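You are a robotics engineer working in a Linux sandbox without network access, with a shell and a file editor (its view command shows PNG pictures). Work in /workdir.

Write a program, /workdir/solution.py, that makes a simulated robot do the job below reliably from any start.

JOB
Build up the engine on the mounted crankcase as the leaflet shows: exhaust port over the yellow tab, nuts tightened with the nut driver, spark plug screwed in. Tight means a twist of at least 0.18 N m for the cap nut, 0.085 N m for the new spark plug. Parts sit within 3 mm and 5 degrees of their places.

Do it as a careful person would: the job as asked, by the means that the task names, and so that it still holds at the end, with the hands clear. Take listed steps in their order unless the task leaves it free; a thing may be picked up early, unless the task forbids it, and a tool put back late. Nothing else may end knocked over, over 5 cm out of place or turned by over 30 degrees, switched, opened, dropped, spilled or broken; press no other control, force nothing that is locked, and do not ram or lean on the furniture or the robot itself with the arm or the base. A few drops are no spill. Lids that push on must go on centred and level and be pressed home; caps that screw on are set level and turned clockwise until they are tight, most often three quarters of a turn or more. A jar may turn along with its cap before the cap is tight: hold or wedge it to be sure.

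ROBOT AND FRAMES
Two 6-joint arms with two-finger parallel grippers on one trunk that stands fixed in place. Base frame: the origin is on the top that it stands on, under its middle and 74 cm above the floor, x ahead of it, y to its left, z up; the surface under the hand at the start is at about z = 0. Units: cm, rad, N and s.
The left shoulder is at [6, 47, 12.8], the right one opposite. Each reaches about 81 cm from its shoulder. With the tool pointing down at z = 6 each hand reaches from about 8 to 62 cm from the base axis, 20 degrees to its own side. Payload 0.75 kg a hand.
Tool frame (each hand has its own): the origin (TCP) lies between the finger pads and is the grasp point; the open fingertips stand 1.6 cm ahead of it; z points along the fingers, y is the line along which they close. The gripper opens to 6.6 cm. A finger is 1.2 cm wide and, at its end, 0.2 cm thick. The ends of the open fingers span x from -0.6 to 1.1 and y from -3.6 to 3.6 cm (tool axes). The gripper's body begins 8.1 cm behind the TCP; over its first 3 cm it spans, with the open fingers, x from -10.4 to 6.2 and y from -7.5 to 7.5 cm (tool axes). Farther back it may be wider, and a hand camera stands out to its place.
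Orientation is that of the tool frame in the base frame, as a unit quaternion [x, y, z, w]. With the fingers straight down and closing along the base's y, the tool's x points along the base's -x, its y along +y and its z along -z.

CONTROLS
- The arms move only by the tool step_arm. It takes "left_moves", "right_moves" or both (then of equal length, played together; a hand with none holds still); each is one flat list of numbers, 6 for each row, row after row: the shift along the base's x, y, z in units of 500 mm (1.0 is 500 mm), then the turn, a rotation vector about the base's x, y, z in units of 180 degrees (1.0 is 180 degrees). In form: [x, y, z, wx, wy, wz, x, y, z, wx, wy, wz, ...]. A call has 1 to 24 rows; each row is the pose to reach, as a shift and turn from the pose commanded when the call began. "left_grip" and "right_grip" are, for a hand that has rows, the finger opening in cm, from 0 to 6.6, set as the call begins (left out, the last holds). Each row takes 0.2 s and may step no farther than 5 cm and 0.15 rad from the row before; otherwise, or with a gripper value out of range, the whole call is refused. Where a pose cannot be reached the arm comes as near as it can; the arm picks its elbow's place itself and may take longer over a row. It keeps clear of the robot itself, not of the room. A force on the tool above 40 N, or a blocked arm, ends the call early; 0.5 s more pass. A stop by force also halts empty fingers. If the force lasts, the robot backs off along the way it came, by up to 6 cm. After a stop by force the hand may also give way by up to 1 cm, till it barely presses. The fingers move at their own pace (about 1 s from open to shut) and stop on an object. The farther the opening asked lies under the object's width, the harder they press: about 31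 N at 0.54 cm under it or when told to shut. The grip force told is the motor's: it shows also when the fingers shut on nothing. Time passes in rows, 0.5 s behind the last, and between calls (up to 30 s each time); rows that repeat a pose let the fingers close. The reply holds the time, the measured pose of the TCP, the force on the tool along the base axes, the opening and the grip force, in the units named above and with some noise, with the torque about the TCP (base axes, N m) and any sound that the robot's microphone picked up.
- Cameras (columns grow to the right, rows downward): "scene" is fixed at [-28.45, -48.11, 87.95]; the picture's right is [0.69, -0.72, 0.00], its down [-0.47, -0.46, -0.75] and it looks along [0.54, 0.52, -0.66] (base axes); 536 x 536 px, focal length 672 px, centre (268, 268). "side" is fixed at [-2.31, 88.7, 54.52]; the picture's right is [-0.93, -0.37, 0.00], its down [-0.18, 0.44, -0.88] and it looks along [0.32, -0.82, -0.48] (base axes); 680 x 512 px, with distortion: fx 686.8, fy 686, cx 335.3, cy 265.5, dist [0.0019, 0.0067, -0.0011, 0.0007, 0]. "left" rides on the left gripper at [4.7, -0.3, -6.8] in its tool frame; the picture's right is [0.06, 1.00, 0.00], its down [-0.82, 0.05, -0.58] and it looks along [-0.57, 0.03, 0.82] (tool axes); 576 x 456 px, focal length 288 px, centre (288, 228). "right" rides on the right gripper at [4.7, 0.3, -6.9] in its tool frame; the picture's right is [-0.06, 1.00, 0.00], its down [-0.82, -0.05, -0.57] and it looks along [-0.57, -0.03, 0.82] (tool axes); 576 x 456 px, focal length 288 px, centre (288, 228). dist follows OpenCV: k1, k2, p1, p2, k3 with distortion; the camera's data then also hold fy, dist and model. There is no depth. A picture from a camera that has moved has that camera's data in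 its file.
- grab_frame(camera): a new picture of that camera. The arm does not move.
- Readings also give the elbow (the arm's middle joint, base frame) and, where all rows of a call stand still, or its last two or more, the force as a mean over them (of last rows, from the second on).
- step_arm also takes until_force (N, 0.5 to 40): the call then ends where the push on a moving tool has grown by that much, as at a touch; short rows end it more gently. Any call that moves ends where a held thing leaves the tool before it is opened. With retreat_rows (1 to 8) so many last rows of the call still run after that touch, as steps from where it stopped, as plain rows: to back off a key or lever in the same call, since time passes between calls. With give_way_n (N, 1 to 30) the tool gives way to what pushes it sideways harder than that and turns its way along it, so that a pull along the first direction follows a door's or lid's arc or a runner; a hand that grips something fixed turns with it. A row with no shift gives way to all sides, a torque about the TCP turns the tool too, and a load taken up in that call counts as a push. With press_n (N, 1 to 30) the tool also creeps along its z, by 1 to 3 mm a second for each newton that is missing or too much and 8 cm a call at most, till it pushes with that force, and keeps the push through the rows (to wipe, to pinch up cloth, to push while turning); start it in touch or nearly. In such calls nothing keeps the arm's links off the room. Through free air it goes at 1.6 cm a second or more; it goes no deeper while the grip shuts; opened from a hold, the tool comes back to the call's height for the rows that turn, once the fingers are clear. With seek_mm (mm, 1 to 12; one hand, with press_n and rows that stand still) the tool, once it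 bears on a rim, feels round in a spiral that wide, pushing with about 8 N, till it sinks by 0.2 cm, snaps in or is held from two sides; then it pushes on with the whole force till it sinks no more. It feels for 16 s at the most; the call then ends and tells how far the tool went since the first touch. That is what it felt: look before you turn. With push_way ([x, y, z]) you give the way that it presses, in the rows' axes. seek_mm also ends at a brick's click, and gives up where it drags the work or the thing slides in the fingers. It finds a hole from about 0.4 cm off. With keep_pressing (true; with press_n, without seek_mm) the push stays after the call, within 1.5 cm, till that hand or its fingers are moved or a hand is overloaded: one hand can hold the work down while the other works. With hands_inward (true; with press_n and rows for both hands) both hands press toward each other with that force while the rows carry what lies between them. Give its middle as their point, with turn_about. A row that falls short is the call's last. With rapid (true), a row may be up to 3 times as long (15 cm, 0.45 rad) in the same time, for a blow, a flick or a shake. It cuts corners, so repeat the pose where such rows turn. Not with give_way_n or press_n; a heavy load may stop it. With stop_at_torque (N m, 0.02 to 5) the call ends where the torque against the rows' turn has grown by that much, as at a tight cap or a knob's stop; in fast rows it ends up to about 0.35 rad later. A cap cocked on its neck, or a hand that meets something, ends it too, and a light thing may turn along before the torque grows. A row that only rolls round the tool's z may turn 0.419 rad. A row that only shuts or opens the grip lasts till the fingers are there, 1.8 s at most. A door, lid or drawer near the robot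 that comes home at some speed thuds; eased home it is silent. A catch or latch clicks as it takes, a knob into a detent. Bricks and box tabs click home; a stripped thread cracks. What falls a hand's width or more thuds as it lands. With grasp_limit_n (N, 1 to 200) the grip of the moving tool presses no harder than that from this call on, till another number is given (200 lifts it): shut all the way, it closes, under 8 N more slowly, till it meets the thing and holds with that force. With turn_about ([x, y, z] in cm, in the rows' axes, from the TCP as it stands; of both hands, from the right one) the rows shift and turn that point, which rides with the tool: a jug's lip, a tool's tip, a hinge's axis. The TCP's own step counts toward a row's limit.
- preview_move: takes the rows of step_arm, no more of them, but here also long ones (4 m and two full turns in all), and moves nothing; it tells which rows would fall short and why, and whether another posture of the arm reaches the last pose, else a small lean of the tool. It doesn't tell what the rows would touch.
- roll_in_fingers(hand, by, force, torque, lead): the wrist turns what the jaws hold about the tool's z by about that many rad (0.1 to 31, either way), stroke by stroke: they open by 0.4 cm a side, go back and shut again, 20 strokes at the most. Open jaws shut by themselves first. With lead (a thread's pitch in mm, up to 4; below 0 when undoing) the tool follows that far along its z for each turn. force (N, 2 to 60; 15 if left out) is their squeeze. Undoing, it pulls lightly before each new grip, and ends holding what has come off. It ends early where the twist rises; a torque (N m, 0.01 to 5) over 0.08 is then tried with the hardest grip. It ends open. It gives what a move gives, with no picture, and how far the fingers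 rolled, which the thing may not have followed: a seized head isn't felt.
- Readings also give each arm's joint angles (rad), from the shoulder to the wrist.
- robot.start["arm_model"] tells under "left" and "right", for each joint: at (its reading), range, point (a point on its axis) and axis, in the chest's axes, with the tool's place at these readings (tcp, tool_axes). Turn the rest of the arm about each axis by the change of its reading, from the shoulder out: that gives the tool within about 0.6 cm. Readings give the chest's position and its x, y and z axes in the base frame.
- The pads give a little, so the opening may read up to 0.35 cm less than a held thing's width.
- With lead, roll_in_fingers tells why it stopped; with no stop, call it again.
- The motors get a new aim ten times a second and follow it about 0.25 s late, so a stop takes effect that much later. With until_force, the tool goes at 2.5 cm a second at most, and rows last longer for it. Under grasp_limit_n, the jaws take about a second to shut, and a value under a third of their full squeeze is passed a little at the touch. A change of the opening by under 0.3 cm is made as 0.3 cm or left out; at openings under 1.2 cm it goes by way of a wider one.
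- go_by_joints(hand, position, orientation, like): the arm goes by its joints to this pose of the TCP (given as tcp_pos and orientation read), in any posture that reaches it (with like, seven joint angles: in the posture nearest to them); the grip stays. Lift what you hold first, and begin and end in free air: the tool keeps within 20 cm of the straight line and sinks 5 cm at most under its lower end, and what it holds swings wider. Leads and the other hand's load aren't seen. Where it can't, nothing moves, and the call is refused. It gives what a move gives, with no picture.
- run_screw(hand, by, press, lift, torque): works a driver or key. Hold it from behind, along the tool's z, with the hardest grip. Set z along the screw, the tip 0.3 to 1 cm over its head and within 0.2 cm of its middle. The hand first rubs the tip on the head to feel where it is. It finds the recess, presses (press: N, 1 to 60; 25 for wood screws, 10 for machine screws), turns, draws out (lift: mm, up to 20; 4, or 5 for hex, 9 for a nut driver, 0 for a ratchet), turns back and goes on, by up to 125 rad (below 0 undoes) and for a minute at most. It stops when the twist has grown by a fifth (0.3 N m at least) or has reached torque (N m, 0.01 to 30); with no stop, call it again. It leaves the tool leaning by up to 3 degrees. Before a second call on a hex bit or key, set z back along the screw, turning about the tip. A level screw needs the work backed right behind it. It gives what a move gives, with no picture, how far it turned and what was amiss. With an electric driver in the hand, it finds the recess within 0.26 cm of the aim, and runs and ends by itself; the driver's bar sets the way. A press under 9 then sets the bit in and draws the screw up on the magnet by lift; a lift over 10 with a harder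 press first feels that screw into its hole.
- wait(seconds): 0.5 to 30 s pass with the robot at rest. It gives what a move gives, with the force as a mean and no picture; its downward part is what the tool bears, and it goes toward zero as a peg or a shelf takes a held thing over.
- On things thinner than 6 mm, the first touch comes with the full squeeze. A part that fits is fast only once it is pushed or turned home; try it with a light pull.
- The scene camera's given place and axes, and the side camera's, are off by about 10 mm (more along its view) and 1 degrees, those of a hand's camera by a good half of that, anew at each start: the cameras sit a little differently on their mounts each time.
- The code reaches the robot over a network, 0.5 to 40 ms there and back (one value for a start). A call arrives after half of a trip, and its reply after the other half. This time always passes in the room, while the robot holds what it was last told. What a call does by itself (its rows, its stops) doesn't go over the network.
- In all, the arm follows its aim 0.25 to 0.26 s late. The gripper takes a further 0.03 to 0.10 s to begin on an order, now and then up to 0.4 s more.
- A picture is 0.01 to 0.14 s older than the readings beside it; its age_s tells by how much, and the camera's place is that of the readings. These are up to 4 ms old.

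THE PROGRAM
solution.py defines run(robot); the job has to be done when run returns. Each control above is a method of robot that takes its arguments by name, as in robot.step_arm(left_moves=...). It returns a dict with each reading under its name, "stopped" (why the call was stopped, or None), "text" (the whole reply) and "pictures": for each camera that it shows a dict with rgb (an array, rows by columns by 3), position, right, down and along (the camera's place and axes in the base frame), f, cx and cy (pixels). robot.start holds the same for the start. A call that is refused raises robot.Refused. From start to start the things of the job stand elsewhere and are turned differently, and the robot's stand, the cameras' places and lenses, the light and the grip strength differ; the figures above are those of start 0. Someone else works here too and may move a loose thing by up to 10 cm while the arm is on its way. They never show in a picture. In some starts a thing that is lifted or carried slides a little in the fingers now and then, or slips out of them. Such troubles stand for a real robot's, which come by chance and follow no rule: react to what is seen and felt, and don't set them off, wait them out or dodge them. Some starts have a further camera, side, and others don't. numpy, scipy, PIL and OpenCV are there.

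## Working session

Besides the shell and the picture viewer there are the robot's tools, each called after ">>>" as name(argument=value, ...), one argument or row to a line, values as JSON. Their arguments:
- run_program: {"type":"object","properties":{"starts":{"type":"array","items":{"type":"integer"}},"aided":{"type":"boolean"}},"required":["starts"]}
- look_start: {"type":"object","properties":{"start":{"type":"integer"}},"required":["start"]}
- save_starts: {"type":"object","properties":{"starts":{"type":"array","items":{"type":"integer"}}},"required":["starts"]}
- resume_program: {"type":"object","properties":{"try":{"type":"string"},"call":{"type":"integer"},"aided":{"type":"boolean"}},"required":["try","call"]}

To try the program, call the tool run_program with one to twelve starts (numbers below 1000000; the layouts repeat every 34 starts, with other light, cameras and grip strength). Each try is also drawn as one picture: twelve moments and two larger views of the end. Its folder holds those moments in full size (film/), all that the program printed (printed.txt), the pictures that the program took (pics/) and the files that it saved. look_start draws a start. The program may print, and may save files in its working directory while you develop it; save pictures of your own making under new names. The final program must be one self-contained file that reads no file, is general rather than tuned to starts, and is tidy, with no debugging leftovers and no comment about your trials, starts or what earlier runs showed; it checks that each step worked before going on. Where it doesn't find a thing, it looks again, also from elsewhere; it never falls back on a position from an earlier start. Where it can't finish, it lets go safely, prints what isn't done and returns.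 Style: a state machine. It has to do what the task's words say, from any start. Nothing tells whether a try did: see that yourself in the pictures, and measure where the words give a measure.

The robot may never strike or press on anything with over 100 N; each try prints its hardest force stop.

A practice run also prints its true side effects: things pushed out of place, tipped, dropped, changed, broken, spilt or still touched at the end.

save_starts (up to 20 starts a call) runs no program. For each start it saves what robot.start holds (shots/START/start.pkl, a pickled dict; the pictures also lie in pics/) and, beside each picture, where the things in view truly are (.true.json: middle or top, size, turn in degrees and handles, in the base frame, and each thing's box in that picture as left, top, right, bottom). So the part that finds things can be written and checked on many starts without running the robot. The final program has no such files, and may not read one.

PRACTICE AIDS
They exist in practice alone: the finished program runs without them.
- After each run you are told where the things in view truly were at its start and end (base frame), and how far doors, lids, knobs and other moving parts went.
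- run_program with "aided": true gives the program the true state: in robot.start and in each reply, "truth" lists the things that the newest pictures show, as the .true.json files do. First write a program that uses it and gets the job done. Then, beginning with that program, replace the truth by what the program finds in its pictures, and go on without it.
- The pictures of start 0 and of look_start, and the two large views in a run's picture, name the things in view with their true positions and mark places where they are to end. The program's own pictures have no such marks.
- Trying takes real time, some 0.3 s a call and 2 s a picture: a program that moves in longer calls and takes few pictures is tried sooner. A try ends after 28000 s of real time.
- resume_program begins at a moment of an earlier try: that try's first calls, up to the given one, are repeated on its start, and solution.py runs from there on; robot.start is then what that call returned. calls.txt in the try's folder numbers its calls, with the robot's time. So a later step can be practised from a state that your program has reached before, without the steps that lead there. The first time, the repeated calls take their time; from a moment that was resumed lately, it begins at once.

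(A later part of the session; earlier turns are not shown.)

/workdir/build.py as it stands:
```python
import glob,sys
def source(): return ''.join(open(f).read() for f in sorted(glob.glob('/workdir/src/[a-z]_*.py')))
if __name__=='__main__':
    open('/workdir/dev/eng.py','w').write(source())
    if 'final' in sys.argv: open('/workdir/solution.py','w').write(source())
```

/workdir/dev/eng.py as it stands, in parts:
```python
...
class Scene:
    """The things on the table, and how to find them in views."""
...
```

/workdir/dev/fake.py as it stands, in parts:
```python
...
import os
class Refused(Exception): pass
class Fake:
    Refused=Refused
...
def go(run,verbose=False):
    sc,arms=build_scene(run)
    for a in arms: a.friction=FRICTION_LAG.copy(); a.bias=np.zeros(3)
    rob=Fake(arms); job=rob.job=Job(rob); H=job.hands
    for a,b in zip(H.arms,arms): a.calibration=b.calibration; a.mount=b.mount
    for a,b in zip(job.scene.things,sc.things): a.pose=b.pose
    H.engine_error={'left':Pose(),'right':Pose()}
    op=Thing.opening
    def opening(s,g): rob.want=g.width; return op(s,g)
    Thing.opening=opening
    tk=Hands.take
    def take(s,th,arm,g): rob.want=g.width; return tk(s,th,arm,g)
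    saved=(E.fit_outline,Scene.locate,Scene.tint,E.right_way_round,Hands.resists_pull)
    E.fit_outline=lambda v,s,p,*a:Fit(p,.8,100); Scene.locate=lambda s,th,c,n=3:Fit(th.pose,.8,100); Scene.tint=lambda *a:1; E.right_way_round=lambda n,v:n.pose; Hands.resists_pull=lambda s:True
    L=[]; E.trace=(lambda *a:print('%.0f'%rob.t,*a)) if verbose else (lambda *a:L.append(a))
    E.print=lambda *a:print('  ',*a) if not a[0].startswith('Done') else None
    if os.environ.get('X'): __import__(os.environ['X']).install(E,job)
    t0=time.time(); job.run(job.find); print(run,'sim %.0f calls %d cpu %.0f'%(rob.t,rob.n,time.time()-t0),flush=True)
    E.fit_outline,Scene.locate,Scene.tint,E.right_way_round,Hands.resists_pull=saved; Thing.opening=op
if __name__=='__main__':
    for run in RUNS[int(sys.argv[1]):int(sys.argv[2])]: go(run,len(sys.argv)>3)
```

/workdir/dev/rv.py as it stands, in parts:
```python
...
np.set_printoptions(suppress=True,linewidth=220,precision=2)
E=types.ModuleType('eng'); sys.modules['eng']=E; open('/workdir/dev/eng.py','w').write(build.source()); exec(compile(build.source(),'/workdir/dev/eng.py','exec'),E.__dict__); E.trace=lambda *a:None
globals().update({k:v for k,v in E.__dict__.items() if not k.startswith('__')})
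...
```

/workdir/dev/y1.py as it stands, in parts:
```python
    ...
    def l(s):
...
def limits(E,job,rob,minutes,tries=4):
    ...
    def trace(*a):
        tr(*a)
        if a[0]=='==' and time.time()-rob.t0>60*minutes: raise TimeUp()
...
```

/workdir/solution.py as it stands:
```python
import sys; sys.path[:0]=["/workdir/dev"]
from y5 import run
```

```bash
cd /workdir; cat src/j_plan.py src/k_cell.py
```

```text
# ----------------------------------------------------------------------------- choosing a hand and a grasp

Plan = collections.namedtuple("Plan", "cost arm grasp seat")
HOVER, LEAST_LIFT = 2.0, 1.0


class Place:
    """Where a thing is to go: poses on a base, which it enters from above over a depth, some with a twist.

    entry is the method of the hands that gets the thing in.
    """

    def __init__(self, base, poses, depth=0.0, entry=None, twist=0.0):
        self.base, self.poses, self.depth, self.entry, self.twist = base, poses, depth, entry, twist

    def seats(self):
        return [(self.base.pose if self.base else Pose()) @ pose for pose in self.poses]


def seats_round(point, count):
    return [upright(point, k * 2 * np.pi / count) for k in range(count)]


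class Planner:
    """Weighs the ways to take a thing and to put it down among the other things. tried are hand poses used before."""

    def __init__(self, scene, arms, thing, tried):
        self.arms, self.thing, self.tried, self.known = arms, thing, tried, {}
        self.touch = 0.1 if thing in scene.gaskets else 0.0
        self.things, self.room = Room(scene.bulk(thing)), Room(scene.bulk(thing) + [box(200, 200, -9, 0)])

    def effort(self, arm, poses, width, touch=0.0):
        """How awkward some poses of the hand are; infinite if it can't take one of them."""
        cost = max(strain(arm, pose) for pose in poses)
        if cost < np.inf and np.all(abs(np.diff([arm.joints_for(pose) for pose in poses], axis=0)) < 1.2):
            fingers, body = np.min([self.room.gaps(arm, pose, width) for pose in poses], 0)
            spare = min(fingers + touch - 0.02, (body - 0.5) / 2)
            if spare > -0.2:
                return cost + max(0, 1 - fingers / 0.35) + 2 * max(0, 1 - body / 2.5) + FORCED * (spare < 0)
        return np.inf

    def way_out(self, arm, tool, pose):
        """Poses of the empty hand on its way up from the thing."""
        rise = max(pose(self.thing.points)[:, 2].max() - tool(TIP)[2], 0)
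        return [over(arm, tool, height) for height in (1, rise / 2 + 1, rise + HOVER)]

    def taking(self, arm, grasp, pose, lift):
        tool = pose @ grasp.tool
        if tool.R[2, 2] > -0.45 or not arm.reaches(tool):
            return np.inf
        poses = [tool.raised(lift), tool] + self.way_out(arm, tool, pose)
        repeats = sum(norm(change[:3]) < 1.5 and norm(change[3:]) < 20 * DEG for change in map(tool.to, self.tried))
        return grasp.cost + 3 * (1 + tool.R[2, 2]) + 1.5 * repeats + self.effort(arm, poses, self.thing.opening(grasp), self.touch)

    def putting(self, arm, grasp, place, seat):
        """The cost of setting the thing on a seat with a grasp."""
        tool = seat @ grasp.tool
        if tool.R[2, 2] > -0.1 or abs(tool.R[2, 1]) > 0.3:
            return np.inf
        key = (arm.side, *np.round(np.r_[tool.p, tool.R.ravel()], 2))
            poses = [tool.raised(place.depth + HOVER), tool.raised(place.depth), tool]
            poses += [about(seat.p, -share * place.twist) @ tool for share in (0.5, 1) if place.twist]
            self.known[key] = np.inf
            if all(arm.reaches(pose, -LEEWAY) for pose in poses):
                effort = self.effort(arm, poses + self.way_out(arm, poses[-1], seat), self.thing.opening(grasp), touch=0.15)
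                blind = max(0, -tool.R[2, 0] - 0.2)
                self.known[key] = effort + 2 * (1 + tool.R[2, 2]) + 2 * blind

    def best_seat(self, arm, grasp, place):
        return min(((self.putting(arm, grasp, place, seat), seat) for seat in place.seats()), key=lambda item: item[0])

    def transfer(self, pose, place, lift, good=0.0, limit=FORCED):
        """The best plan for one hand to take the thing from a pose to a place, or None. The search ends at a good cost."""
        options = [(grasp.cost + 3 * (1 + (pose.R @ grasp.tool.R)[2, 2]), grasp) for grasp in self.thing.grasps()]
        best = Plan(limit, None, None, None)
        for (least, grasp), arm in itertools.product(sorted(options, key=lambda item: item[0]), self.arms):
            if max(least, good) < best.cost and any((seat.R @ grasp.tool.R)[2, 2] < -0.1 for seat in place.seats()):
                cost = self.taking(arm, grasp, pose, lift)
                if cost < best.cost:
                    more, seat = self.best_seat(arm, grasp, place)
                    best = min(best, Plan(cost + more, arm, grasp, seat), key=lambda plan: plan.cost)
        return best if best.arm else None

    def free_places(self, near, rests):
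        """Clear places on the table, for each of the ways to rest, with a seat for each heading."""
        spots = np.array([(x, y, 0.0) for x in range(12, 48, 3) for y in range(-36, 37, 3)])
        spots = spots[(self.things.distance(spots) > self.thing.radius + 4.5) & (norm(spots - near * (1, 1, 0)) > 3)]
        for spot in sorted(spots, key=lambda spot: norm(spot - near) + abs(spot[1]) / 2)[:21:10]:
            for rest in rests:
                centred = Pose(-rest(self.thing.centre) * (1, 1, 0)) @ rest
                yield [seat @ centred for seat in seats_round(spot, 8)]

    def stop_at(self, seats):
        """A place on the table with these seats, and with those that look the same."""
        return Place(None, [seat @ spin for seat in seats for spin in seats_round(0 * Z, self.thing.turns)])

    def relay(self, pose, place, lift):
        """A plan that takes the thing to a spot on the table, if possible one from which it can go on to the place."""
        first = None
        for seats in self.free_places(pose.p, self.thing.rests):
            plan = self.transfer(pose, self.stop_at(seats), lift, 3.0)
            first = first or plan
            if plan:
                onward = [(plan.cost, seat) for seat in seats for plan in [self.transfer(seat, place, HOVER, 3.0)] if plan]
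                for _, seat in sorted(onward, key=lambda item: item[0]):
                    plan = self.transfer(pose, self.stop_at([seat]), lift)
                    if plan:
                        return plan
        return first

    def strokes(self, pose):
        """The hand and the grasp that turn the thing farthest where it stands: (arm, first tool pose, angle, grasp)."""
        height, depths, widths = self.thing.grip[:3]
        best = (-np.inf,)
        for arm, pitch in itertools.product(self.arms, (0, -15, -30, -45, -60)):
            grasp = Grasp(hand_at(height * Z, 0, pitch * DEG) @ Pose(depths[0] * Z), widths[0], 0)
            run, last = [], None
            for yaw in np.arange(720, 0, -10) * DEG:
                tool = upright(pose.p, yaw) @ grasp.tool
                q = arm.joints_for(tool)
                if not arm.reaches(tool, 0.07) or self.effort(arm, [tool], self.thing.opening(grasp)) >= FORCED:
                    run = []
                    continue
                run, last = (run if run and abs(q - last).max() < 0.6 else []) + [tool], q
                merit = (len(run) - 1) * 10 + pitch
                if merit > best[0]:
                    best = (merit, arm, run[0], (len(run) - 1) * 10 * DEG, grasp)
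        return best[1:]


# ----------------------------------------------------------------------------- moving about and looking

# Poses of the left hand that together show its half of the table: x, y, z, yaw, pitch and lean.
SURVEY = [(37, 44, 30, 90, -5, 0), (29, 17, 30, 80, 25, 0), (17, 22, 30, 40, 25, 0), (28, 33, 30, -30, -5, -15),
          (30, 36, 30, -90, 25, 15), (16, 13, 30, 160, -5, 0), (38, 16, 30, 180, 25, 15), (35, 25, 30, 180, 25, 0)]
ANY_PITCH, ANY_TURN = (15, 0, 28, -12, -25), (0, 20, -20, 45, -45, 90, -90, 135, -135, 180)


class Hold:
    """A thing in a hand: its pose in the tool's frame, and the tool's axes that were level and upright when it was taken."""

    def __init__(self, arm, thing):
        self.arm, self.thing, self.width, self.origin = arm, thing, arm.width, thing.pose
        self.pose = arm.tool.inv() @ thing.pose
        self.pose.p[1] -= self.pose(thing.centre)[1]
        up = unit(arm.tool.R[2] * (1, 0, 1))
        self.axes, self.pads = np.c_[np.cross(Y, up), Y, up], self.pose(thing.grip.height * Z)

    @property
    def grasp(self):
        return Grasp(self.pose.inv(), self.width, 0)

    @property
    def where(self):
        return self.arm.tool @ self.pose

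    def tool_for(self, seat, height):
        """The hand's pose that has the thing at a height over a seat."""
        return seat.raised(height) @ self.pose.inv()

    def guesses(self, lost):
        """Poses that the thing may have slid or swung to in the fingers; if it is lost, it may have slid all the way."""
        thing, pose, (along, _, up) = self.thing, self.pose, self.axes.T
        guesses = [pose.moved(shift * along) for shift in (0.2, -0.2)] + [pose @ upright(0 * Z, SIXTH / 2)] * (thing.turns == 6)
        if not thing.small:
            room = 2 * thing.centre[2] - pose.local(self.pads)[2]
            guesses += [pose.moved(-drop * up) for drop in np.arange(-1.2, room if lost else min(room, 1.3), 0.3)]
        angles = np.outer(np.arange(8, 41 if thing.small else 65, 8), (DEG, -DEG)).ravel()
        return guesses + [Pose(self.pads, turn(angle * Y)) @ Pose(-self.pads) @ pose for angle in angles]

    def measure(self, view, enough):
        """Fits the thing's pose to a view of this hand's camera. Unless enough of its outline is found, it may have slid far."""
        thing, before = self.thing, self.pose

        def fit_from(guess, reaches=(6, 4, 2.5, 2) if thing.small else (16, 12, 8, 6, 4, 2.5, 2)):
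            return fit_outline([view], thing.shape, view.tool @ guess, thing.grip.play, reaches, view.tool.R @ self.axes)

        for _ in range(3):
            near = max(fit_from(self.pose, (4, 2.5, 2)), fit_from(self.pose), key=lambda fit: fit.merit)
            guesses = self.guesses(near.share < 0.45) if thing.small or near.share < enough else []
            far = max(map(fit_from, guesses), key=lambda fit: fit.merit, default=near)
            best = far if far.merit > (1.15 if thing.small else 1.06) * near.merit else near
            if best.share > 0.3:
                self.pose = view.tool.inv() @ best.pose
            if best is near or thing.small or not 0.3 < best.share < 0.6:
                break
        trace("in hand", before.to(self.pose)[:3], before.to(self.pose)[3:] / DEG, best.share, best.count, self.arm.width)
        return best


class Lookout:
    """Moves the hands among the things, and finds the things with the hands' cameras."""

    def __init__(self, robot):
        self.arms = [Arm(robot, "left"), Arm(robot, "right")]
        self.scene, self.hold = Scene(), None
        self.views, self.finger_views = [], []
        self.engine_error = {}

    def other(self, arm):
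        return self.arms[arm.side == "left"]

    def park(self, arm):
        goal = Pose((30, -50 * arm.sign, 32), pointing_down(0))
        if norm(arm.tool.p - goal.p) > 5:
            self.travel(arm, goal)

    def travel(self, arm, goal, grip=None):
        """Takes a hand, with what it holds, to a pose on a clear way."""
        if goal.p[1] * arm.sign > -32:
            self.park(self.other(arm))
        carried = [self.hold.thing] if self.hold else []
        load = self.hold.pose(self.hold.thing.points) if self.hold and self.hold.arm is arm else None
        room = Room(self.scene.bulk(*carried) + arm_boxes(self.other(arm)))
        for margin in (2.5, 1.8, 1.2, 0.8, 0.5):
            way = route(arm, room, goal, max(arm.width, grip or 0), load, margin)
            if way:
                trace("   route", margin, len(way)) if margin < 2.5 else None
                for q in way:
                    arm.swing(arm.tool_at(q), grip, margin / 2.5)
                return
        raise Trouble("the %s arm has no clear way" % arm.side)

    def sweep(self, shift=0.0):
        """Views of the whole table from high above, by one hand after the other."""
        views = []
        for arm in self.arms:
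            self.park(arm)
        for arm in self.arms:
            mirror = -arm.sign
            for k, (x, y, z, yaw, pitch, lean) in enumerate(SURVEY):
                tilt = pointing_down(mirror * (yaw + 4 * shift) * DEG, pitch * DEG, mirror * lean * DEG)
                arm.swing(Pose((x, mirror * (y + shift), z), tilt), OPEN)
                views.append(arm.look())
                if k == 0 and len(self.finger_views) < 2:
                    arm.set_grip(2.0)
                    self.finger_views.append(arm.look())
                    arm.set_grip(OPEN)
            arm.swing(Pose((30, 50 * mirror, 32), pointing_down(0)))
        return views

    def viewpoint(self, arm, point, yaw, distance, pitches=ANY_PITCH, turns=ANY_TURN):
        """A clear pose from which the arm's camera sees the point, with the hand as near to the yaw as may be."""
        room = Room(self.scene.bulk())
        for farther, aside, pitch in itertools.product((0, 4, 9), turns, pitches):
            R, eye = pointing_down(yaw + aside * DEG, pitch * DEG), arm.camera_on_tool()
            tool = Pose(point - R @ eye((distance + farther) * unit(vec(0, -0.3, 1))), R)
            sight = np.linspace(point, tool(eye.p), 24)
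            inside = room.distance(sight) < 0
            if strain(arm, tool) < 0.5 and room.clearance(arm, tool, OPEN) > 1.5 and not inside[np.argmin(inside):].any():
                return tool
        return None

    def look_at(self, point, distance, asides=(0,), yaw=None, **options):
        """Views of a point by the nearer hand, turned aside from a yaw or from the way that it reaches out."""
        for arm in sorted(self.arms, key=lambda arm: norm(arm.shoulder - point)):
            ahead, views = np.arctan2(*(point - arm.shoulder)[1::-1]) if yaw is None else yaw, []
            for aside in asides:
                tool = self.viewpoint(arm, point, ahead + aside * DEG, distance, **options)
                if tool is not None:
                    self.travel(arm, tool, OPEN)
                    views.append(arm.look())
            if views:
                return views
        return []

    def survey(self):
        """Calibrates the arms and finds the things."""
        for arm in self.arms:
            arm.anchor()
        self.views += self.sweep(len(self.views) / 8)
        calibrate(self.arms, self.views, self.finger_views)
        self.scene.find_all(self.views)

    def measure_crankcase(self):
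        """Takes close views of the studs from all round, and notes how each arm is off there."""
        crankcase, close = self.scene.crankcase, []
        point = crankcase.pose((0, 0, 14.5))
        for arm in self.arms:
            outward = np.arctan2(*(point - arm.shoulder)[1::-1])
            for aside, pitches in ((0, (-10, -25)), (60, (10, -10, -25)), (120, (25, 35)), (-60, (-10, -25)), (-120, (25, 35))):
                tool = self.viewpoint(arm, point, outward + aside * DEG, 15, pitches, np.sign(aside) * vec(0, -15, -30))
                if tool is not None:
                    self.travel(arm, tool, OPEN)
                    close.append(arm.look())
        calibrate(self.arms, self.views + close, self.finger_views)
        fit = fit_outline(close, crankcase.shape, crankcase.pose, vec(1, 1, 0.1, 0.002, 0.002, 0.1), (10, 8, 6, 4, 3, 2))
        trace("crank", fit.pose.p, fit.pose.yaw / DEG, fit.share, len(close))
        if fit.share < 0.35:
            raise Trouble("the studs are not to be seen")
        crankcase.pose = fit.pose
        for arm in self.arms:
            own = [view for view in close if view.arm is arm] or close
            seen = fit_outline(own, crankcase.shape, fit.pose, vec(0.2, 0.2, 0.2, 0.003, 0.003, 0.02), (3, 2, 2)).pose
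            self.engine_error[arm.side] = seen @ fit.pose.inv()
            trace("crank", arm.side, fit.pose.to(seen)[:3])

    def confirm(self, thing, views, shift=0.3, rise=0.05, tilt=0.01, least=None):
        """Refits a thing near its known pose. Returns whether the views show it there."""
        guesses = [thing.pose] + [thing.pose.moved(0.7 * shift * way) for way in (X, Y, -X, -Y)]
        reaches = (5, 3, 2) if thing.small else (10, 7, 4, 2.5, 2)
        fit = max((fit_outline(views, thing.shape, guess, vec(shift, shift, rise, tilt, tilt, 0.1), reaches) for guess in guesses),
                  key=lambda fit: fit.merit)
        tint = self.scene.tint(thing, fit.pose, views)
        trace("confirm", thing.name, fit.share, fit.count, "tint", tint, thing.pose.to(fit.pose)[:3], thing.pose.to(fit.pose)[3:] / DEG)
        if fit.share < (least or thing.least) or fit.count < 15 or (thing in self.scene.gaskets and tint < 0.35):
            return False
        thing.pose = fit.pose
        return True

    def inspect(self, thing, disturbed):
        """Looks closely at where a thing should be, and measures how it lies. Returns whether it is there."""
        point = thing.pose(thing.centre)
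        if not thing.small:
            views = self.look_at(point, 11 + thing.radius, (0, 90) if disturbed else (0,),
                                 pitches=(-25, -15, -35) if thing is self.scene.driver else ANY_PITCH)
            if views and disturbed:
                thing.pose = self.scene.leaning(thing, views)
            return bool(views) and self.confirm(thing, views, 0.6, 0.1) and (thing is not self.scene.barrel or self.find_port(views))
        if any(norm((point - place)[:2]) < 0.5 for place in self.scene.dismissed):
            return False
        views = self.look_at(point, 12, (0, 90))
        if not views or point[2] > DECK:
            return bool(views) and self.confirm(thing, views, 0.2, 0.3)
        fit = self.scene.locate(thing, Chart(views, point[:2] - thing.radius - 1.2, point[:2] + thing.radius + 1.2, 0.05), 2)
        if fit is None or fit.trust < 0.3:
            return False
        for nut in self.scene.nuts:
            if nut.pose is not None and norm(nut.pose(nut.centre) - fit.pose(thing.centre)) < 1:
                nut.pose = None
        thing.pose = fit.pose
        return thing is self.scene.plug or self.tell_ends(thing, views)

    def find_port(self, views):
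        """Finds the side of the barrel that has the exhaust port, by seeing it there or by not seeing it elsewhere."""
        barrel, unseen = self.scene.barrel, []
        for pose in [barrel.pose @ spin for spin in seats_round(0 * Z, 4)]:
            if self.scene.port_shows(pose, views) is None:
                views = views + self.look_at(pose((-4.3, 0, 3.2)), 14, yaw=pose.yaw, pitches=(-15, -5, -25), turns=(0, 20, -20, 40, -40))
            shows = self.scene.port_shows(pose, views)
            if shows:
                barrel.pose = pose
                return True
            unseen += [pose] * (shows is None)
        barrel.pose = unseen[0] if unseen else barrel.pose
        return bool(unseen)

    def tell_ends(self, nut, views):
        """Finds out at which end a cap nut is open."""
        axis = nut.pose.R[:, 2]
        if abs(axis[2]) < 0.7:
            for way in (axis, -axis):
                views = views + self.look_at(nut.pose(nut.centre), 12, yaw=np.arctan2(way[1], way[0]),
                                             pitches=(-20, -10, -30), turns=(0, 20, -20, 35, -35))
        nut.pose = right_way_round(nut, views)
        return self.confirm(nut, views, 0.15)

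    def search(self, thing):
        """Looks for a thing round its last place, then all over the table."""
        for near in ([] if thing.pose is None else [thing.pose(thing.centre) * (1, 1, 0)]) + [None]:
            if near is None:
                chart = Chart(self.sweep(3.0), *TABLE, 0.14)
            else:
                chart = Chart(self.look_at(near, 24, (0, 100, -100)), near[:2] - 15, near[:2] + 15, 0.12)
            for pose in self.scene.candidates(thing, chart) if chart.views else []:
                thing.pose = pose
                if self.inspect(thing, disturbed=True):
                    return
                self.scene.dismissed.append(pose(thing.centre))
            thing.pose = None
        self.scene.dismissed = []
        raise Trouble("the %s is nowhere to be seen" % thing.name)
```

```bash
cd /workdir; cat src/l_hands.py; cat dev/y1.py dev/harness.py dev/lg.sh dev/ed.py
```

```text
# ----------------------------------------------------------------------------- handling things

STUD_END = Shape(turned((0.345, NUT_SEAT - STUD_TOP), (0.335, 0)), gap=0.08)
SIXTH, MOST_TURNS, WRIST_FRICTION, TOUCH = np.pi / 3, 9, 0.1, 0.35


class Strokes:
    """A hand at the plug, or at the driver that stands on a nut. Angles count clockwise from where strokes begin."""

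    def __init__(self, arm, first, span, grasp, thing):
        self.arm, self.first, self.span, self.grasp = arm, first, span, grasp
        self.opening, self.origin = thing.opening(grasp), first @ grasp.tool.inv()
        self.pace = 0.4 if first.R[2, 2] < -0.99 else 0.22

    def hand(self, angle):
        return about(self.origin.p, -angle) @ self.first

    def angle_of(self, pose):
        return wrap(self.origin.yaw - pose.yaw - self.span / 2) + self.span / 2

    @property
    def held(self):
        return self.arm.tool @ self.grasp.tool.inv()

    @property
    def angle(self):
        return self.angle_of(self.held)

    def turn_to(self, angle, pace, **options):
        return self.arm.twist(self.hand(self.angle), self.origin.p, angle - self.angle, pace, **options)

    def go_to(self, angle):
        """Opens the fingers and takes them round the thing."""
        if self.turn_to(angle, self.pace, grip=self.opening, wait=2):
            raise Trouble("the %s hand was stopped between two strokes" % self.arm.side)

    def stroke(self, torque):
        """Turns the thing with a light grip. Returns whether the torque has ended the stroke."""
        stopped = self.turn_to(self.span, self.pace, grip=0, wait=3, grasp_limit_n=12, stop_at_torque=torque)
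        trace("stroke", self.angle / DEG, self.hand(self.angle).to(self.arm.tool)[:3], self.arm.width, self.arm.torque, self.arm.force)
        if abs(self.arm.width - self.grasp.width) > 0.5:
            raise Trouble("the fingers lost what they were turning")
        return bool(stopped)

    def tighten(self, torque):
        """Grips anew and hard, and turns by small steps. Returns whether the torque has been reached."""
        arm, begin = self.arm, self.angle
        begin -= SIXTH * (begin > max(self.span - 30 * DEG, SIXTH))
        arm.set_grip(self.opening)
        arm.anchor()
        self.turn_to(begin, 0.14)
        arm.lower(self.hand(begin), TIP, 0.08)
        arm.set_grip(0, 200)
        for angle in begin + np.arange(2, 31, 2) * DEG:
            if arm.follow([arm.joints_for(self.hand(angle))], rest=1):
                raise Trouble("the %s hand was stopped as it tightened" % arm.side)
            trace("tighten", (angle - begin) / DEG, "lag", (angle - self.angle) / DEG, "M", arm.torque, arm.width, arm.force)
            if arm.torque > torque:
                arm.glide(self.hand(self.angle - 1.5 * DEG))
                return True
        return False


class Hands(Lookout):
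    """Takes things, puts them in their places, and screws them home."""

    def __init__(self, robot):
        super().__init__(robot)
        self.around, self.tried = None, []

    def planner(self, thing):
        return Planner(self.scene, self.arms, thing, self.tried)

    # taking and letting go

    def hover_over(self, arm, thing, tool, opening):
        """Brings the open hand over a thing, and measures the thing from there."""
        self.travel(arm, over(arm, tool, self.scene.rise_over(thing, tool) + HOVER), opening)
        if not self.confirm(thing, [arm.look()], tilt=0.02, least=0.3 if thing.small and thing.pose.p[2] < DECK else None):
            raise Trouble("the %s is not where it was" % thing.name)

    def reach_round(self, arm, thing, tool, opening):
        """Lowers the open fingers round a thing."""
        self.around = arm, thing, opening
        rise = self.scene.rise_over(thing, tool)
        heights = [rise + HOVER, rise + 0.5] + [rise / 2] * int(1.4 < rise < 5) + [0]
        for start, end in zip(heights, heights[1:]):
            *via, pose = shaft(arm, tool, start, end)
            arm.lower(pose, TIP, thing.grip.slack / 6 if end else 0.12, via)

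    def let_go(self):
        """Opens the fingers that are round a thing, and raises them."""
        (arm, thing, opening), self.around, self.hold = self.around, None, None
        tool = arm.tool
        arm.set_grip(opening, 200)
        rise = self.scene.rise_over(thing, tool) + HOVER
        if rise > 0:
            *via, pose = shaft(arm, tool, 0, rise, 0.8)
            arm.lift(pose, 1.2, via)

    def take(self, thing, arm, grasp):
        self.tried.append(thing.pose @ grasp.tool)
        self.hover_over(arm, thing, thing.pose @ grasp.tool, thing.opening(grasp))
        tool = thing.pose @ grasp.tool
        self.reach_round(arm, thing, tool, thing.opening(grasp))
        if thing in self.scene.gaskets and grasp.tool(TIP)[2] > -0.3:
            arm.feel_down(tool.raised(-TOUCH))
        arm.set_grip(0, thing.grip.squeeze)
        trace("gripped", arm.width, grasp.width, arm.tool.to(tool)[:3], arm.force)
        if thing.small and arm.width < 0.3:
            self.scene.dismissed.append(thing.pose(thing.centre))
        if not thing.grip.widths[0] - 0.4 < arm.width < grasp.width + 0.15:
            raise Trouble("the fingers did not close on the %s as they should" % thing.name)
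        self.hold = Hold(arm, thing)
        self.lift_out(LEAST_LIFT)

    def lift_out(self, least=0.0):
        """Lifts the held thing straight up till it is free."""
        hold = self.hold
        for attempt in range(4):
            height = max(self.scene.lift_for(hold.thing, hold.where), 0 if attempt else least)
            if attempt and height < 0.7:
                return
            if height > 0.2:
                hold.arm.lift(hold.arm.tool.raised(height), 0.7)
            self.check_hold()

    def still_holds(self):
        return self.hold is not None and self.hold.arm.width > self.hold.thing.grip.widths[0] - 0.45

    def check_hold(self, hidden=None):
        """Measures how the held thing lies in the fingers, leaving out hidden points. Returns the view, with that thing masked."""
        hold, thing = self.hold, self.hold.thing
        if not self.still_holds():
            raise Trouble("the %s slipped out of the fingers" % thing.name)
        view = hold.arm.look()
        if hidden is not None:
            view.paint(view.free, hidden, 0)
        hold.measure(view, 0.8 if hidden is None else 0.35)
        view.paint(view.free, (view.tool @ hold.pose)(thing.points), 0)
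        return view

    # putting

    def put(self, place):
        """Carries the held thing to a place, sets it in and lets go. Returns the arm."""
        hold, arm, thing = self.hold, self.hold.arm, self.hold.thing
        for attempt in range(4):
            planned, view = self.carry(place)
            seat = self.sight(place, planned, view)
            for height in (1.0, 0.45):
                self.poise(seat, place.depth + height, 0.05 if place.depth else 0.2)
            if place.entry(self, place, seat, attempt) if place.entry else self.slide_home(place, seat):
                thing.pose = upright(planned.p, hold.where.yaw) if place.entry and thing.turns == 6 else planned
                trace("released", seat.to(hold.where)[:3])
                self.let_go()
                return arm
            arm.lift(hold.tool_for(seat, place.depth + HOVER), 0.5)
        raise Trouble("the %s does not go into its place" % thing.name)

    def carry(self, place):
        """Brings the held thing over a seat of the place. Returns that seat, and a view from there."""
        hold, planner, height = self.hold, self.planner(self.hold.thing), place.depth + HOVER
        for _ in range(3):
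            cost, seat = planner.best_seat(hold.arm, hold.grasp, place)
            if cost == np.inf:
                break
            trace("carry", cost)
            self.travel(hold.arm, hold.tool_for(seat, height))
            view = self.check_hold()
            if planner.putting(hold.arm, hold.grasp, place, seat) < cost + 2 and norm(seat.raised(height).to(hold.where)[:3]) < 1.5:
                return seat, view
        raise Trouble("the %s can't be put in its place as it is held" % hold.thing.name)

    def sight(self, place, seat, view):
        """Where a seat is for the hand that took the view."""
        scene = self.scene
        if place.base is None:
            return seat
        if place.base is scene.stand:
            before = scene.stand.pose
            if not self.confirm(scene.stand, [view], 0.5):
                self.travel(view.arm, over(view.arm, view.arm.tool, 9))
                scene.follow_supports(Chart([view, self.check_hold()], before.p[:2] - 15, before.p[:2] + 15, 0.12))
                raise Trouble("the driver's stand is not where it was")
            return scene.stand.pose @ before.inv() @ seat
        error = self.engine_error[view.arm.side]
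        if seat.p[2] > NUT_SEAT - 0.3:
            fit = fit_outline([view], scene.head.shape, error @ scene.head.pose, vec(0.15, 0.15, 0.1, 0.003, 0.003, 0.02))
            trace("head", (error @ scene.head.pose).to(fit.pose)[:3], (error @ scene.head.pose).to(fit.pose)[5] / DEG, fit.share, fit.count)
            if fit.share > 0.35 and fit.count > 40:
                error = fit.pose @ scene.head.pose.inv()
        seat = error @ seat
        if self.hold.thing in scene.nuts:
            end = upright(seat.p + (STUD_TOP - place.poses[0].p[2]) * Z)
            fit = fit_outline([view], STUD_END, end, vec(0.06, 0.06, 0.01, 0, 0, 0), (3, 2, 2))
            trace("stud", end.to(fit.pose)[:3], fit.share, fit.count)
            seat = seat.moved(end.to(fit.pose)[:3] * (fit.share > 0.5))
        if place.base in scene.nuts:
            fit = fit_outline([view], place.base.shape, seat, vec(0.1, 0.1, 0.03, 0, 0, 0.05), (4, 3, 2, 2))
            trace("nut", seat.to(fit.pose)[:3], seat.to(fit.pose)[5] / DEG, fit.share, fit.count)
            seat = seat.moved(seat.to(fit.pose)[:3] * (1, 1, 0) * (fit.share > 0.4))
        return seat

    def poise(self, seat, height, within=0.05):
        """Brings the held thing down to a height over its seat, and centres it."""
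        self.hold.arm.lower(self.hold.tool_for(seat, height), self.hold.pose.p, within)

    def probe(self, seat, height, step=0.3, **options):
        """Pushes the held thing down toward a height over its seat. Returns by how much it stays higher."""
        hold = self.hold
        hold.arm.feel_down(hold.tool_for(seat, height), step, **options)
        trace("probe", seat.to(hold.where)[:3], "asked", height, hold.arm.force)
        return hold.where.p[2] - seat.p[2] - height

    def slip_on(self, place, seat, attempt):
        """Sets the held thing on the studs, or into a wide hole; after two misses the hand feels round for the way in."""
        hold = self.hold
        if self.probe(seat, place.depth - 0.65) > 0.4 and attempt > 1:
            hold.arm.press(7, seek_mm=4)
            seat = seat.moved(seat.to(hold.where)[:3] * (1, 1, 0))
        if not hold.thing.small:
            self.check_hold()
        return hold.where.p[2] < seat.p[2] + place.depth - 0.3 and self.slide_home(place, seat, firmly=not hold.thing.small)

    def start_thread(self, place, seat, attempt):
        """Presses a nut lightly on its stud and turns it till it catches."""
        arm = self.hold.arm
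        tool = self.hold.tool_for(seat, self.probe(seat, -0.1) - 0.48)
        if arm.glide(tool, 0.3) or arm.twist(tool, seat.p, place.twist, 0.1, rest=1):
            arm.anchor()
        trace("entered", seat.to(self.hold.where)[:3], arm.force)
        return self.resists_pull()

    def resists_pull(self):
        """Tries with a light pull whether a thread has caught."""
        arm, low = self.hold.arm, self.hold.arm.tool
        for height, force in ((0.4, 13), (0.8, 11)):
            stopped = arm.glide(low.raised(height), 0.4, rest=1)
            trace("pulled", height, arm.tool.p[2] - low.p[2], arm.force, arm.width)
            if stopped or arm.force[2] < -force:
                break
            if arm.tool.p[2] - low.p[2] > 0.25:
                return False
        arm.anchor()
        return True

    def rub_in(self, seat, height, radius, twist):
        """Presses the held driver on a rim and rubs it round in a spiral, twisting to and fro, so that it drops in."""
        hold, path = self.hold, []
        self.probe(seat, height)
        for share in np.arange(1, 21) / 20:
            aside = radius * (0.25 + 0.75 * share) * min(1, (1 - share) / 0.15) * turn(4.4 * np.pi * share * Z) @ X
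            path.append(hold.arm.joints_for(hold.tool_for(seat.moved(aside, twist * np.sin(8 * np.pi * share) * Z), height)))
        if hold.arm.follow(path, rest=1, rapid=True):
            hold.arm.anchor()

    def engage(self, place, seat, attempt):
        """Works the driver's socket over a nut."""
        self.rub_in(seat, 0.77, 0.22 + 0.06 * attempt, (9 + 6 * attempt) * DEG)
        return self.probe(seat, 0.3) < 0.55 and self.probe(seat, 0.0) < 0.85 and self.stands_in(seat)

    def drop_in(self, place, seat, attempt):
        """Works the driver into the hole of its stand."""
        self.rub_in(seat, place.depth - 0.2, 0.4, 9 * DEG)
        hole = seat(np.r_[ring(1.2, -0.2), ring(1.2, place.depth)])
        return self.probe(seat, place.depth - 0.7) < 0.35 and self.slide_home(place, seat) and self.stands_in(seat, hole)

    def stands_in(self, seat, hidden=None):
        """Looks whether the held driver has really got down to its seat, and has not turned in the fingers."""
        self.check_hold(hidden)
        miss = seat.to(self.hold.where)
        trace("stands in", miss[:3], miss[3:] / DEG)
        return norm(miss[:2]) < 0.6 and miss[2] < 0.85 and self.hold.where.tilt < 7 * DEG

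    def slide_home(self, place, seat, firmly=False):
        """Guides the held thing down to its seat, if firmly then with a push where it sticks. Returns whether it got there."""
        hold, thin = self.hold, self.hold.thing in self.scene.gaskets
        last = max(seat.p[2] - hold.tool_for(seat, 0)(finger_points(0))[:, 2].min(), 0) if thin else -0.15
        for height in [*np.arange(place.depth - 1.8, last + 0.5, -1.3), last]:
            short = self.probe(seat, height, 0.5)
            if short > 0.3:
                short = self.probe(seat, height, 0.5, insist=True)
            if short > 0.45 and firmly:
                hold.arm.press(8, seek_mm=3)
                short = hold.where.p[2] - seat.p[2] - height
            if short > 0.5:
                return False
            hold.arm.settle(hold.tool_for(seat, height), hold.pose.p, 0.1 if thin else 0.25, tries=2)
        return True

    # screwing

    def screw(self, thing, seat, torque):
        """Turns the plug, or the driver that stands on a nut, down to its seat and tight. Returns the arm."""
        arm, first, span, grasp = self.planner(thing).strokes(seat)
        strokes = Strokes(arm, Pose(self.engine_error[arm.side](seat.p) - seat.p) @ first, span, grasp, thing)
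        rise = self.scene.rise_over(thing, first) + HOVER
        gate = min(np.linspace(0, span, 13), key=lambda angle: 0.1 * angle + max(
            strain(arm, pose) + 3 * pose.R[2, 2] for pose in shaft(arm, strokes.hand(angle), 0, rise, 2.5)))
        self.hover_over(arm, thing, strokes.hand(gate), strokes.opening)
        trace("standing", (thing.pose.p - strokes.origin.p), thing.pose.tilt / DEG, arm.side, span / DEG, np.arccos(-first.R[2, 2]) / DEG)
        self.reach_round(arm, thing, strokes.hand(gate), strokes.opening)
        flats, turned_by = strokes.angle_of(thing.pose), 0.0
        while turned_by < MOST_TURNS * 2 * np.pi:
            begin = wrap(flats - 26 * DEG, SIXTH) + 26 * DEG
            strokes.go_to(begin)
            tight = strokes.stroke(0.6 * torque) and strokes.tighten(1.25 * torque + WRIST_FRICTION)
            flats, turned_by = strokes.angle, turned_by + strokes.angle - begin
            if tight:
                trace("tight after", turned_by / DEG)
                thing.pose = upright(seat.p, strokes.held.yaw)
                strokes.go_to(gate)
                self.let_go()
                return arm
        raise Trouble("the %s does not get tight" % thing.name)
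"""the whole job under the harness"""
from harness import *
import glob
KEY={'base gasket':'base gasket','barrel':'barrel','head gasket':'head gasket','head':'cylinder head','spark plug':'plug','nut driver':'teal'}
def hook(E,job,rob):
    look=E.Arm.look
    def l(s):
        v=look(s)
        if job.steps and job.hands.engine_error:
            th=job.step.thing; key=KEY.get(th.name,'cap nut'); h=job.hands.hold; p=h.where if h else th.pose
            T=[t for t in getattr(rob,'last_truth',[]) if key in t['name']]
            if p is not None and T:
                t=min(T,key=lambda t:E.norm(np.array(t['centre'])-p(th.centre)))
                rob.trace('   truth',t['centre'],t['foot_top_z'],'yaw',t['yaw'],'tilt',t.get('tilt'),'mine',p(th.centre))
            else: rob.trace('   look')
        return v
    E.Arm.look=l
    adv=E.Job.advance; find=E.Job.find
    def advance(s):
        nxt=adv(s); snap(s,rob,'%d'%(14-len(s.steps)),nxt.__name__); return nxt
    E.Job.advance=advance
    sv=E.Job.survey
    def survey(s):
        nxt=sv(s); pickle.dump(strip(s,rob),open('views.pkl','wb')) if False else None; s.hands.views=[]; snap(s,rob,'0','find'); return nxt
    E.Job.survey=survey
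def snap(job,rob,name,state):
    for a in job.hands.arms: a.robot=None
    r,job.refused=job.refused,None
    try: pickle.dump((job,rob.n,state),open(f'snap_{name}.pkl','wb'))
    finally:
        job.refused=r
        for a in job.hands.arms: a.robot=rob
    rob.trace('SNAP',name,'call',rob.n,'real %.0f'%(time.time()-rob.t0))
def start(robot,resume=None):
    E=load_module()
    if resume:
        job,n,state=pickle.load(open(resume,'rb')); rob=Proxy(robot,n); job.refused=robot.Refused
        for a in job.hands.arms: a.robot=rob
        fresh=E.Scene()
        for a,b in zip(job.scene.things,fresh.things):
            pose=a.pose; a.__dict__.update(b.__dict__); a.pose=pose
        job.steps=E.leaflet_steps(job.scene)[-len(job.steps):]
    else:
        rob=Proxy(robot); job=E.Job(rob); state='survey'
    E.trace=rob.trace; record_moves(E); hook(E,job,rob)
    return E,job,rob,state
def limits(E,job,rob,minutes,tries=4):
    E.TRIES=tries; gu=E.Job.give_up; fn=E.Job.find
    def give_up(s):
        n=len(s.steps); nxt=gu(s)
        if len(s.steps)==n and 1<n<=10: s.steps=s.steps[-1:]; s.failures=0; s.tight=False; return s.find
        return nxt
    E.Job.give_up=give_up
    tr=E.trace
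    def trace(*a):
        tr(*a)
        if a[0]=='==' and time.time()-rob.t0>60*minutes: raise TimeUp()
    E.trace=trace
class TimeUp(Exception): pass
def run(robot):
    E,job,rob,state=start(robot); limits(E,job,rob,85,7)
    try: job.run(getattr(job,state))
    except TimeUp: rob.trace('TIME UP')
    except Exception: rob.trace(traceback.format_exc()); raise
"""development harness: call counting, tracing, snapshots"""
import sys,os,pickle,time,importlib.util,traceback,json,gzip
import numpy as np
np.set_printoptions(suppress=True,linewidth=200,precision=2)
sys.path[:0]=['/workdir','/workdir/dev']
class Proxy:
    def __init__(s,robot,n=0): s._r=robot; s.start=robot.start; s.Refused=robot.Refused; s.n=n; s.truth={}; s.t=robot.start.get('time',0); s.f=open('log.txt','w'); s.note(robot.start); s.t0=time.time()
    def note(s,o):
        s.t=o.get('time',s.t)
        if o.get('truth'): s.last_truth=o['truth']
    def __getattr__(s,name):
        fn=getattr(s._r,name)
        def call(**a):
            s.n+=1; o=fn(**a); s.note(o)
            if name not in('step_arm','grab_frame','go_by_joints') or o.get('stopped') or 'press_n' in a:
                extra=[l for l in o['text'].split('\n') if not l.startswith(('left','right','chest','time'))]
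                s.trace('  >',name,{k:v for k,v in a.items() if 'moves' not in k},'|',o.get('stopped'),'|',' '.join(extra)[:400])
            elif 'sound' in o['text']: s.trace('  > sound',[l for l in o['text'].split('\n') if 'sound' in l])
            return o
        return call
    def trace(s,*a):
        print('[%d %.0fs]'%(s.n,s.t),*[round(float(x),3) if isinstance(x,(float,np.floating)) else x for x in a],file=s.f,flush=True)
def load_module():
    import build,types
    m=types.ModuleType('eng'); sys.modules['eng']=m; src=build.source(); open('eng_used.py','w').write(src); exec(compile(src,os.path.abspath('eng_used.py'),'exec'),m.__dict__); return m
def snapshot(job,rob,name):
    for a in job.arms: a.robot=None
    try: pickle.dump((job,rob.n),open(f'snap_{name}.pkl','wb'))
    finally:
        for a in job.arms: a.robot=rob
    rob.trace('SNAP',name,'call',rob.n,'real %.0f'%(time.time()-rob.t0))
def restore(robot,path):
    job,n=pickle.load(open(path,'rb')); rob=Proxy(robot,n)
    for a in job.arms: a.robot=rob
    return job,rob
def start_number(): return int(os.getcwd().split('start')[-1].split('_')[0].split('/')[0])
def true_things(n):
    import glob
    T={}
    for f in glob.glob(f'/workdir/shots/{n%34}/pics/*.true.json'):
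        for t in json.load(open(f))['things']: T[t['name'],tuple(t['centre'])]=t
    return list(T.values())

def record_moves(E):
    """log each play for the friction model"""
    play=E.Arm.play; f=open('moves.pkl','wb')
    def p(s,aims,grip=None,**o):
        q0=s.q.copy(); a0=s.ideal_joints(s.aim); r=play(s,aims,grip,**o)
        pickle.dump(dict(side=s.side,n=s.robot.n,q0=q0,a0=a0,aims=np.array([s.ideal_joints(a) for a in aims]),q=s.q.copy(),stop=r,opt=o,grip=grip,width=s.width,force=s.force,moment=s.reply[s.side+'_moment']),f); f.flush(); return r
    E.Arm.play=p
#!/bin/bash
# lg.sh RUN START FROM TO
awk -v a=$3 -v b=$4 '{n=substr($1,2)+0; if(n>=a&&n<=b) print}' /workdir/runs/$1_start$2/log.txt | grep -v "${5:- miss \| back \[}" | cut -c1-${W:-180}
def sub(path,a,b):
    path='/workdir/src/'+path
    s=open(path).read(); assert s.count(a)==1,(path,s.count(a),a); open(path,'w').write(s.replace(a,b))
```

```bash
cd /workdir/dev; python3 ed.py; python3 - <<'E'
s=open('fake.py').read()
s=s.replace("Hands.resists_pull=lambda s:True\n","Hands.resists_pull=lambda s:True\n    def port(s,pose,views):\n        spots = np.array([(-3.3, y, z) for y in (-0.9, -0.3, 0.3, 0.9) for z in (2.3, 2.7)])\n        r=PS(s,pose,views); print('   port on engine' if pose.p[2]>5 else '   port on table',r is not None,len(views)); return None if r is None else True\n    Scene.port_shows=port\n")
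s=s.replace("class Refused(Exception): pass","class Refused(Exception): pass\nPS=Scene.port_shows")
open('fake.py','w').write(s)
E
cd ..; python3 build.py; cd dev; (timeout 560 python3 fake.py 0 8 > /tmp/f1.txt 2>&1 &) ; timeout 560 python3 fake.py 8 17 > /tmp/f2.txt 2>&1; cat /tmp/f1.txt /tmp/f2.txt
```

```text
   port on table False 1
   port on table True 2
   port on engine False 1
   port on engine True 2
   The engine is built.
016_start2 sim 1005 calls 438 cpu 58
   port on table False 1
   port on table True 2
   port on engine False 1
   port on engine True 2
   The engine is built.
016_start4 sim 1008 calls 436 cpu 61
   port on table False 1
   port on table True 2
   port on engine False 1
   port on engine True 2
   The engine is built.
016_start8 sim 935 calls 416 cpu 57
   port on table False 1
   port on table False 1
   port on table False 1
   port on table True 2
   port on engine False 1
   port on engine True 2
   The engine is built.
016_start11 sim 929 calls 412 cpu 51
   port on table False 1
   port on table True 2
   port on engine False 1
   port on engine True 2
   The engine is built.
016_start14 sim 1201 calls 503 cpu 63
   port on table False 1
   port on table True 2
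   port on engine True 1
   port on engine True 1
   The engine is built.
016_start23 sim 1196 calls 507 cpu 108
   port on table True 1
   port on table True 1
   port on engine True 1
   port on engine True 1
   The engine is built.
016_start25 sim 1058 calls 470 cpu 81
   port on table False 1
   port on table True 2
   port on engine False 1
   port on engine True 2
   The engine is built.
016_start26 sim 975 calls 437 cpu 65
   port on table False 1
   port on table True 2
   port on engine False 1
   port on engine True 2
   The engine is built.
016_start27 sim 1003 calls 432 cpu 52
   port on table False 1
   port on table True 2
   port on engine False 1
   port on engine True 2
   The engine is built.
016_start30 sim 981 calls 442 cpu 73
   port on table False 1
   port on table True 2
   port on engine False 1
   port on engine True 2
   The engine is built.
016_start31 sim 955 calls 425 cpu 66
   port on table False 1
   port on table True 2
   port on engine False 1
   port on engine True 2
   The engine is built.
016_start32 sim 1055 calls 466 cpu 112
   port on table False 1
   port on table True 2
   port on engine False 1
   port on engine True 2
   The engine is built.
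011_start1 sim 1166 calls 490 cpu 56
   port on table False 1
   port on table True 2
   port on engine False 1
   port on engine True 2
   The engine is built.
011_start10 sim 938 calls 418 cpu 64
   port on table False 1
   port on table True 2
   port on engine False 1
   port on engine True 2
   The engine is built.
011_start13 sim 919 calls 412 cpu 57
   port on table False 1
   port on table True 2
   port on engine False 1
   port on engine True 2
   The engine is built.
011_start22 sim 961 calls 429 cpu 60
```

```bash
cd /workdir; ls runs | tail -5; ls runs/022_start5 | head -30; head -30 runs/022_start5/calls.txt | cut -c1-200; ls runs/022_start5/pics | head; df -h . | tail -1; du -sh runs
```

```text
022_start29
022_start3
022_start31
022_start5
022_start8
calls.txt
eng_used.py
film
film.png
log.txt
moves.pkl
pics
printed.txt
snap_0.pkl
snap_10.pkl
snap_11.pkl
snap_14.pkl
snap_6.pkl
snap_7.pkl
snap_8.pkl
snap_9.pkl
solution.py
1 1.2 s go_by_joints
2 2.0 s go_by_joints
3 4.8 s step_arm
4 7.8 s step_arm
5 11.1 s step_arm
6 11.2 s grab_frame
7 12.5 s step_arm
8 12.5 s grab_frame
9 13.9 s step_arm
10 16.2 s step_arm
11 16.2 s grab_frame
12 18.4 s step_arm
13 18.4 s grab_frame
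14 21.3 s step_arm
15 21.4 s grab_frame
16 24.3 s step_arm
17 24.3 s grab_frame
18 28.3 s step_arm
19 28.3 s grab_frame
20 30.4 s step_arm
21 30.5 s grab_frame
22 32.0 s step_arm
23 32.0 s grab_frame
24 36.6 s step_arm
25 38.3 s step_arm
26 41.6 s step_arm
27 41.7 s grab_frame
28 43.0 s step_arm
29 43.0 s grab_frame
30 44.4 s step_arm
000_left.json
000_left.png
000_right.json
000_right.png
000_scene.json
000_scene.png
000_side.json
000_side.png
007_left.json
007_left.png
/dev/vda        252G  9.9G   72G  13% /
8.0G	runs
```

```bash
cd /workdir; cat > build.py <<'E'
import glob,sys,re,ast
def source(): return ''.join(open(f).read() for f in sorted(glob.glob('/workdir/src/[a-z]_*.py')))
def clean():
    out=''.join(l for l in source().splitlines(True) if not l.lstrip().startswith('trace('))
    ast.parse(out); assert 'trace' not in out
    return out
def traced():
    """one file with the logging harness in it"""
    h=open('/workdir/dev/harness.py').read().replace("sys.path[:0]=['/workdir','/workdir/dev']\n","").replace('import build,types','import types').replace('build.source()','SRC')
    y=open('/workdir/dev/y1.py').read().replace('from harness import *\n','')
    return 'SRC=%r\n'%source()+h+y
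if __name__=='__main__':
    open('/workdir/dev/eng.py','w').write(source())
    if 'final' in sys.argv: open('/workdir/solution.py','w').write(clean())
    if 'traced' in sys.argv: open('/workdir/solution.py','w').write(traced())
E
python3 build.py final && wc solution.py && python3 -m pyflakes solution.py; python3 build.py traced; python3 -c "
import solution; print(solution.run)"; tail -c 1500 solution.py
```

```text
  2150  13549 110753 solution.py
<function run at 0x7f1d80152200>
  r,job.refused=job.refused,None
    try: pickle.dump((job,rob.n,state),open(f'snap_{name}.pkl','wb'))
    finally:
        job.refused=r
        for a in job.hands.arms: a.robot=rob
    rob.trace('SNAP',name,'call',rob.n,'real %.0f'%(time.time()-rob.t0))
def start(robot,resume=None):
    E=load_module()
    if resume:
        job,n,state=pickle.load(open(resume,'rb')); rob=Proxy(robot,n); job.refused=robot.Refused
        for a in job.hands.arms: a.robot=rob
        fresh=E.Scene()
        for a,b in zip(job.scene.things,fresh.things):
            pose=a.pose; a.__dict__.update(b.__dict__); a.pose=pose
        job.steps=E.leaflet_steps(job.scene)[-len(job.steps):]
    else:
        rob=Proxy(robot); job=E.Job(rob); state='survey'
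    E.trace=rob.trace; record_moves(E); hook(E,job,rob)
    return E,job,rob,state
def limits(E,job,rob,minutes,tries=4):
    E.TRIES=tries; gu=E.Job.give_up; fn=E.Job.find
    def give_up(s):
        n=len(s.steps); nxt=gu(s)
        if len(s.steps)==n and 1<n<=10: s.steps=s.steps[-1:]; s.failures=0; s.tight=False; return s.find
        return nxt
    E.Job.give_up=give_up
    tr=E.trace
    def trace(*a):
        tr(*a)
        if a[0]=='==' and time.time()-rob.t0>60*minutes: raise TimeUp()
    E.trace=trace
class TimeUp(Exception): pass
def run(robot):
    E,job,rob,state=start(robot); limits(E,job,rob,85,7)
    try: job.run(getattr(job,state))
    except TimeUp: rob.trace('TIME UP')
    except Exception: rob.trace(traceback.format_exc()); raise
python3.13: No module named pyflakes
```

```bash
cd /workdir; python3 - <<'E'
s=open('dev/y1.py').read()
a=s.index("    E.TRIES=tries; gu="); b=s.index("    tr=E.trace")
s=s[:a]+s[b:]
s=s.replace("limits(E,job,rob,85,7)","limits(E,job,rob,110,7)")
open('dev/y1.py','w').write(s)
E
python3 build.py traced; python3 -c "import solution"
```

```text
(no output)
```

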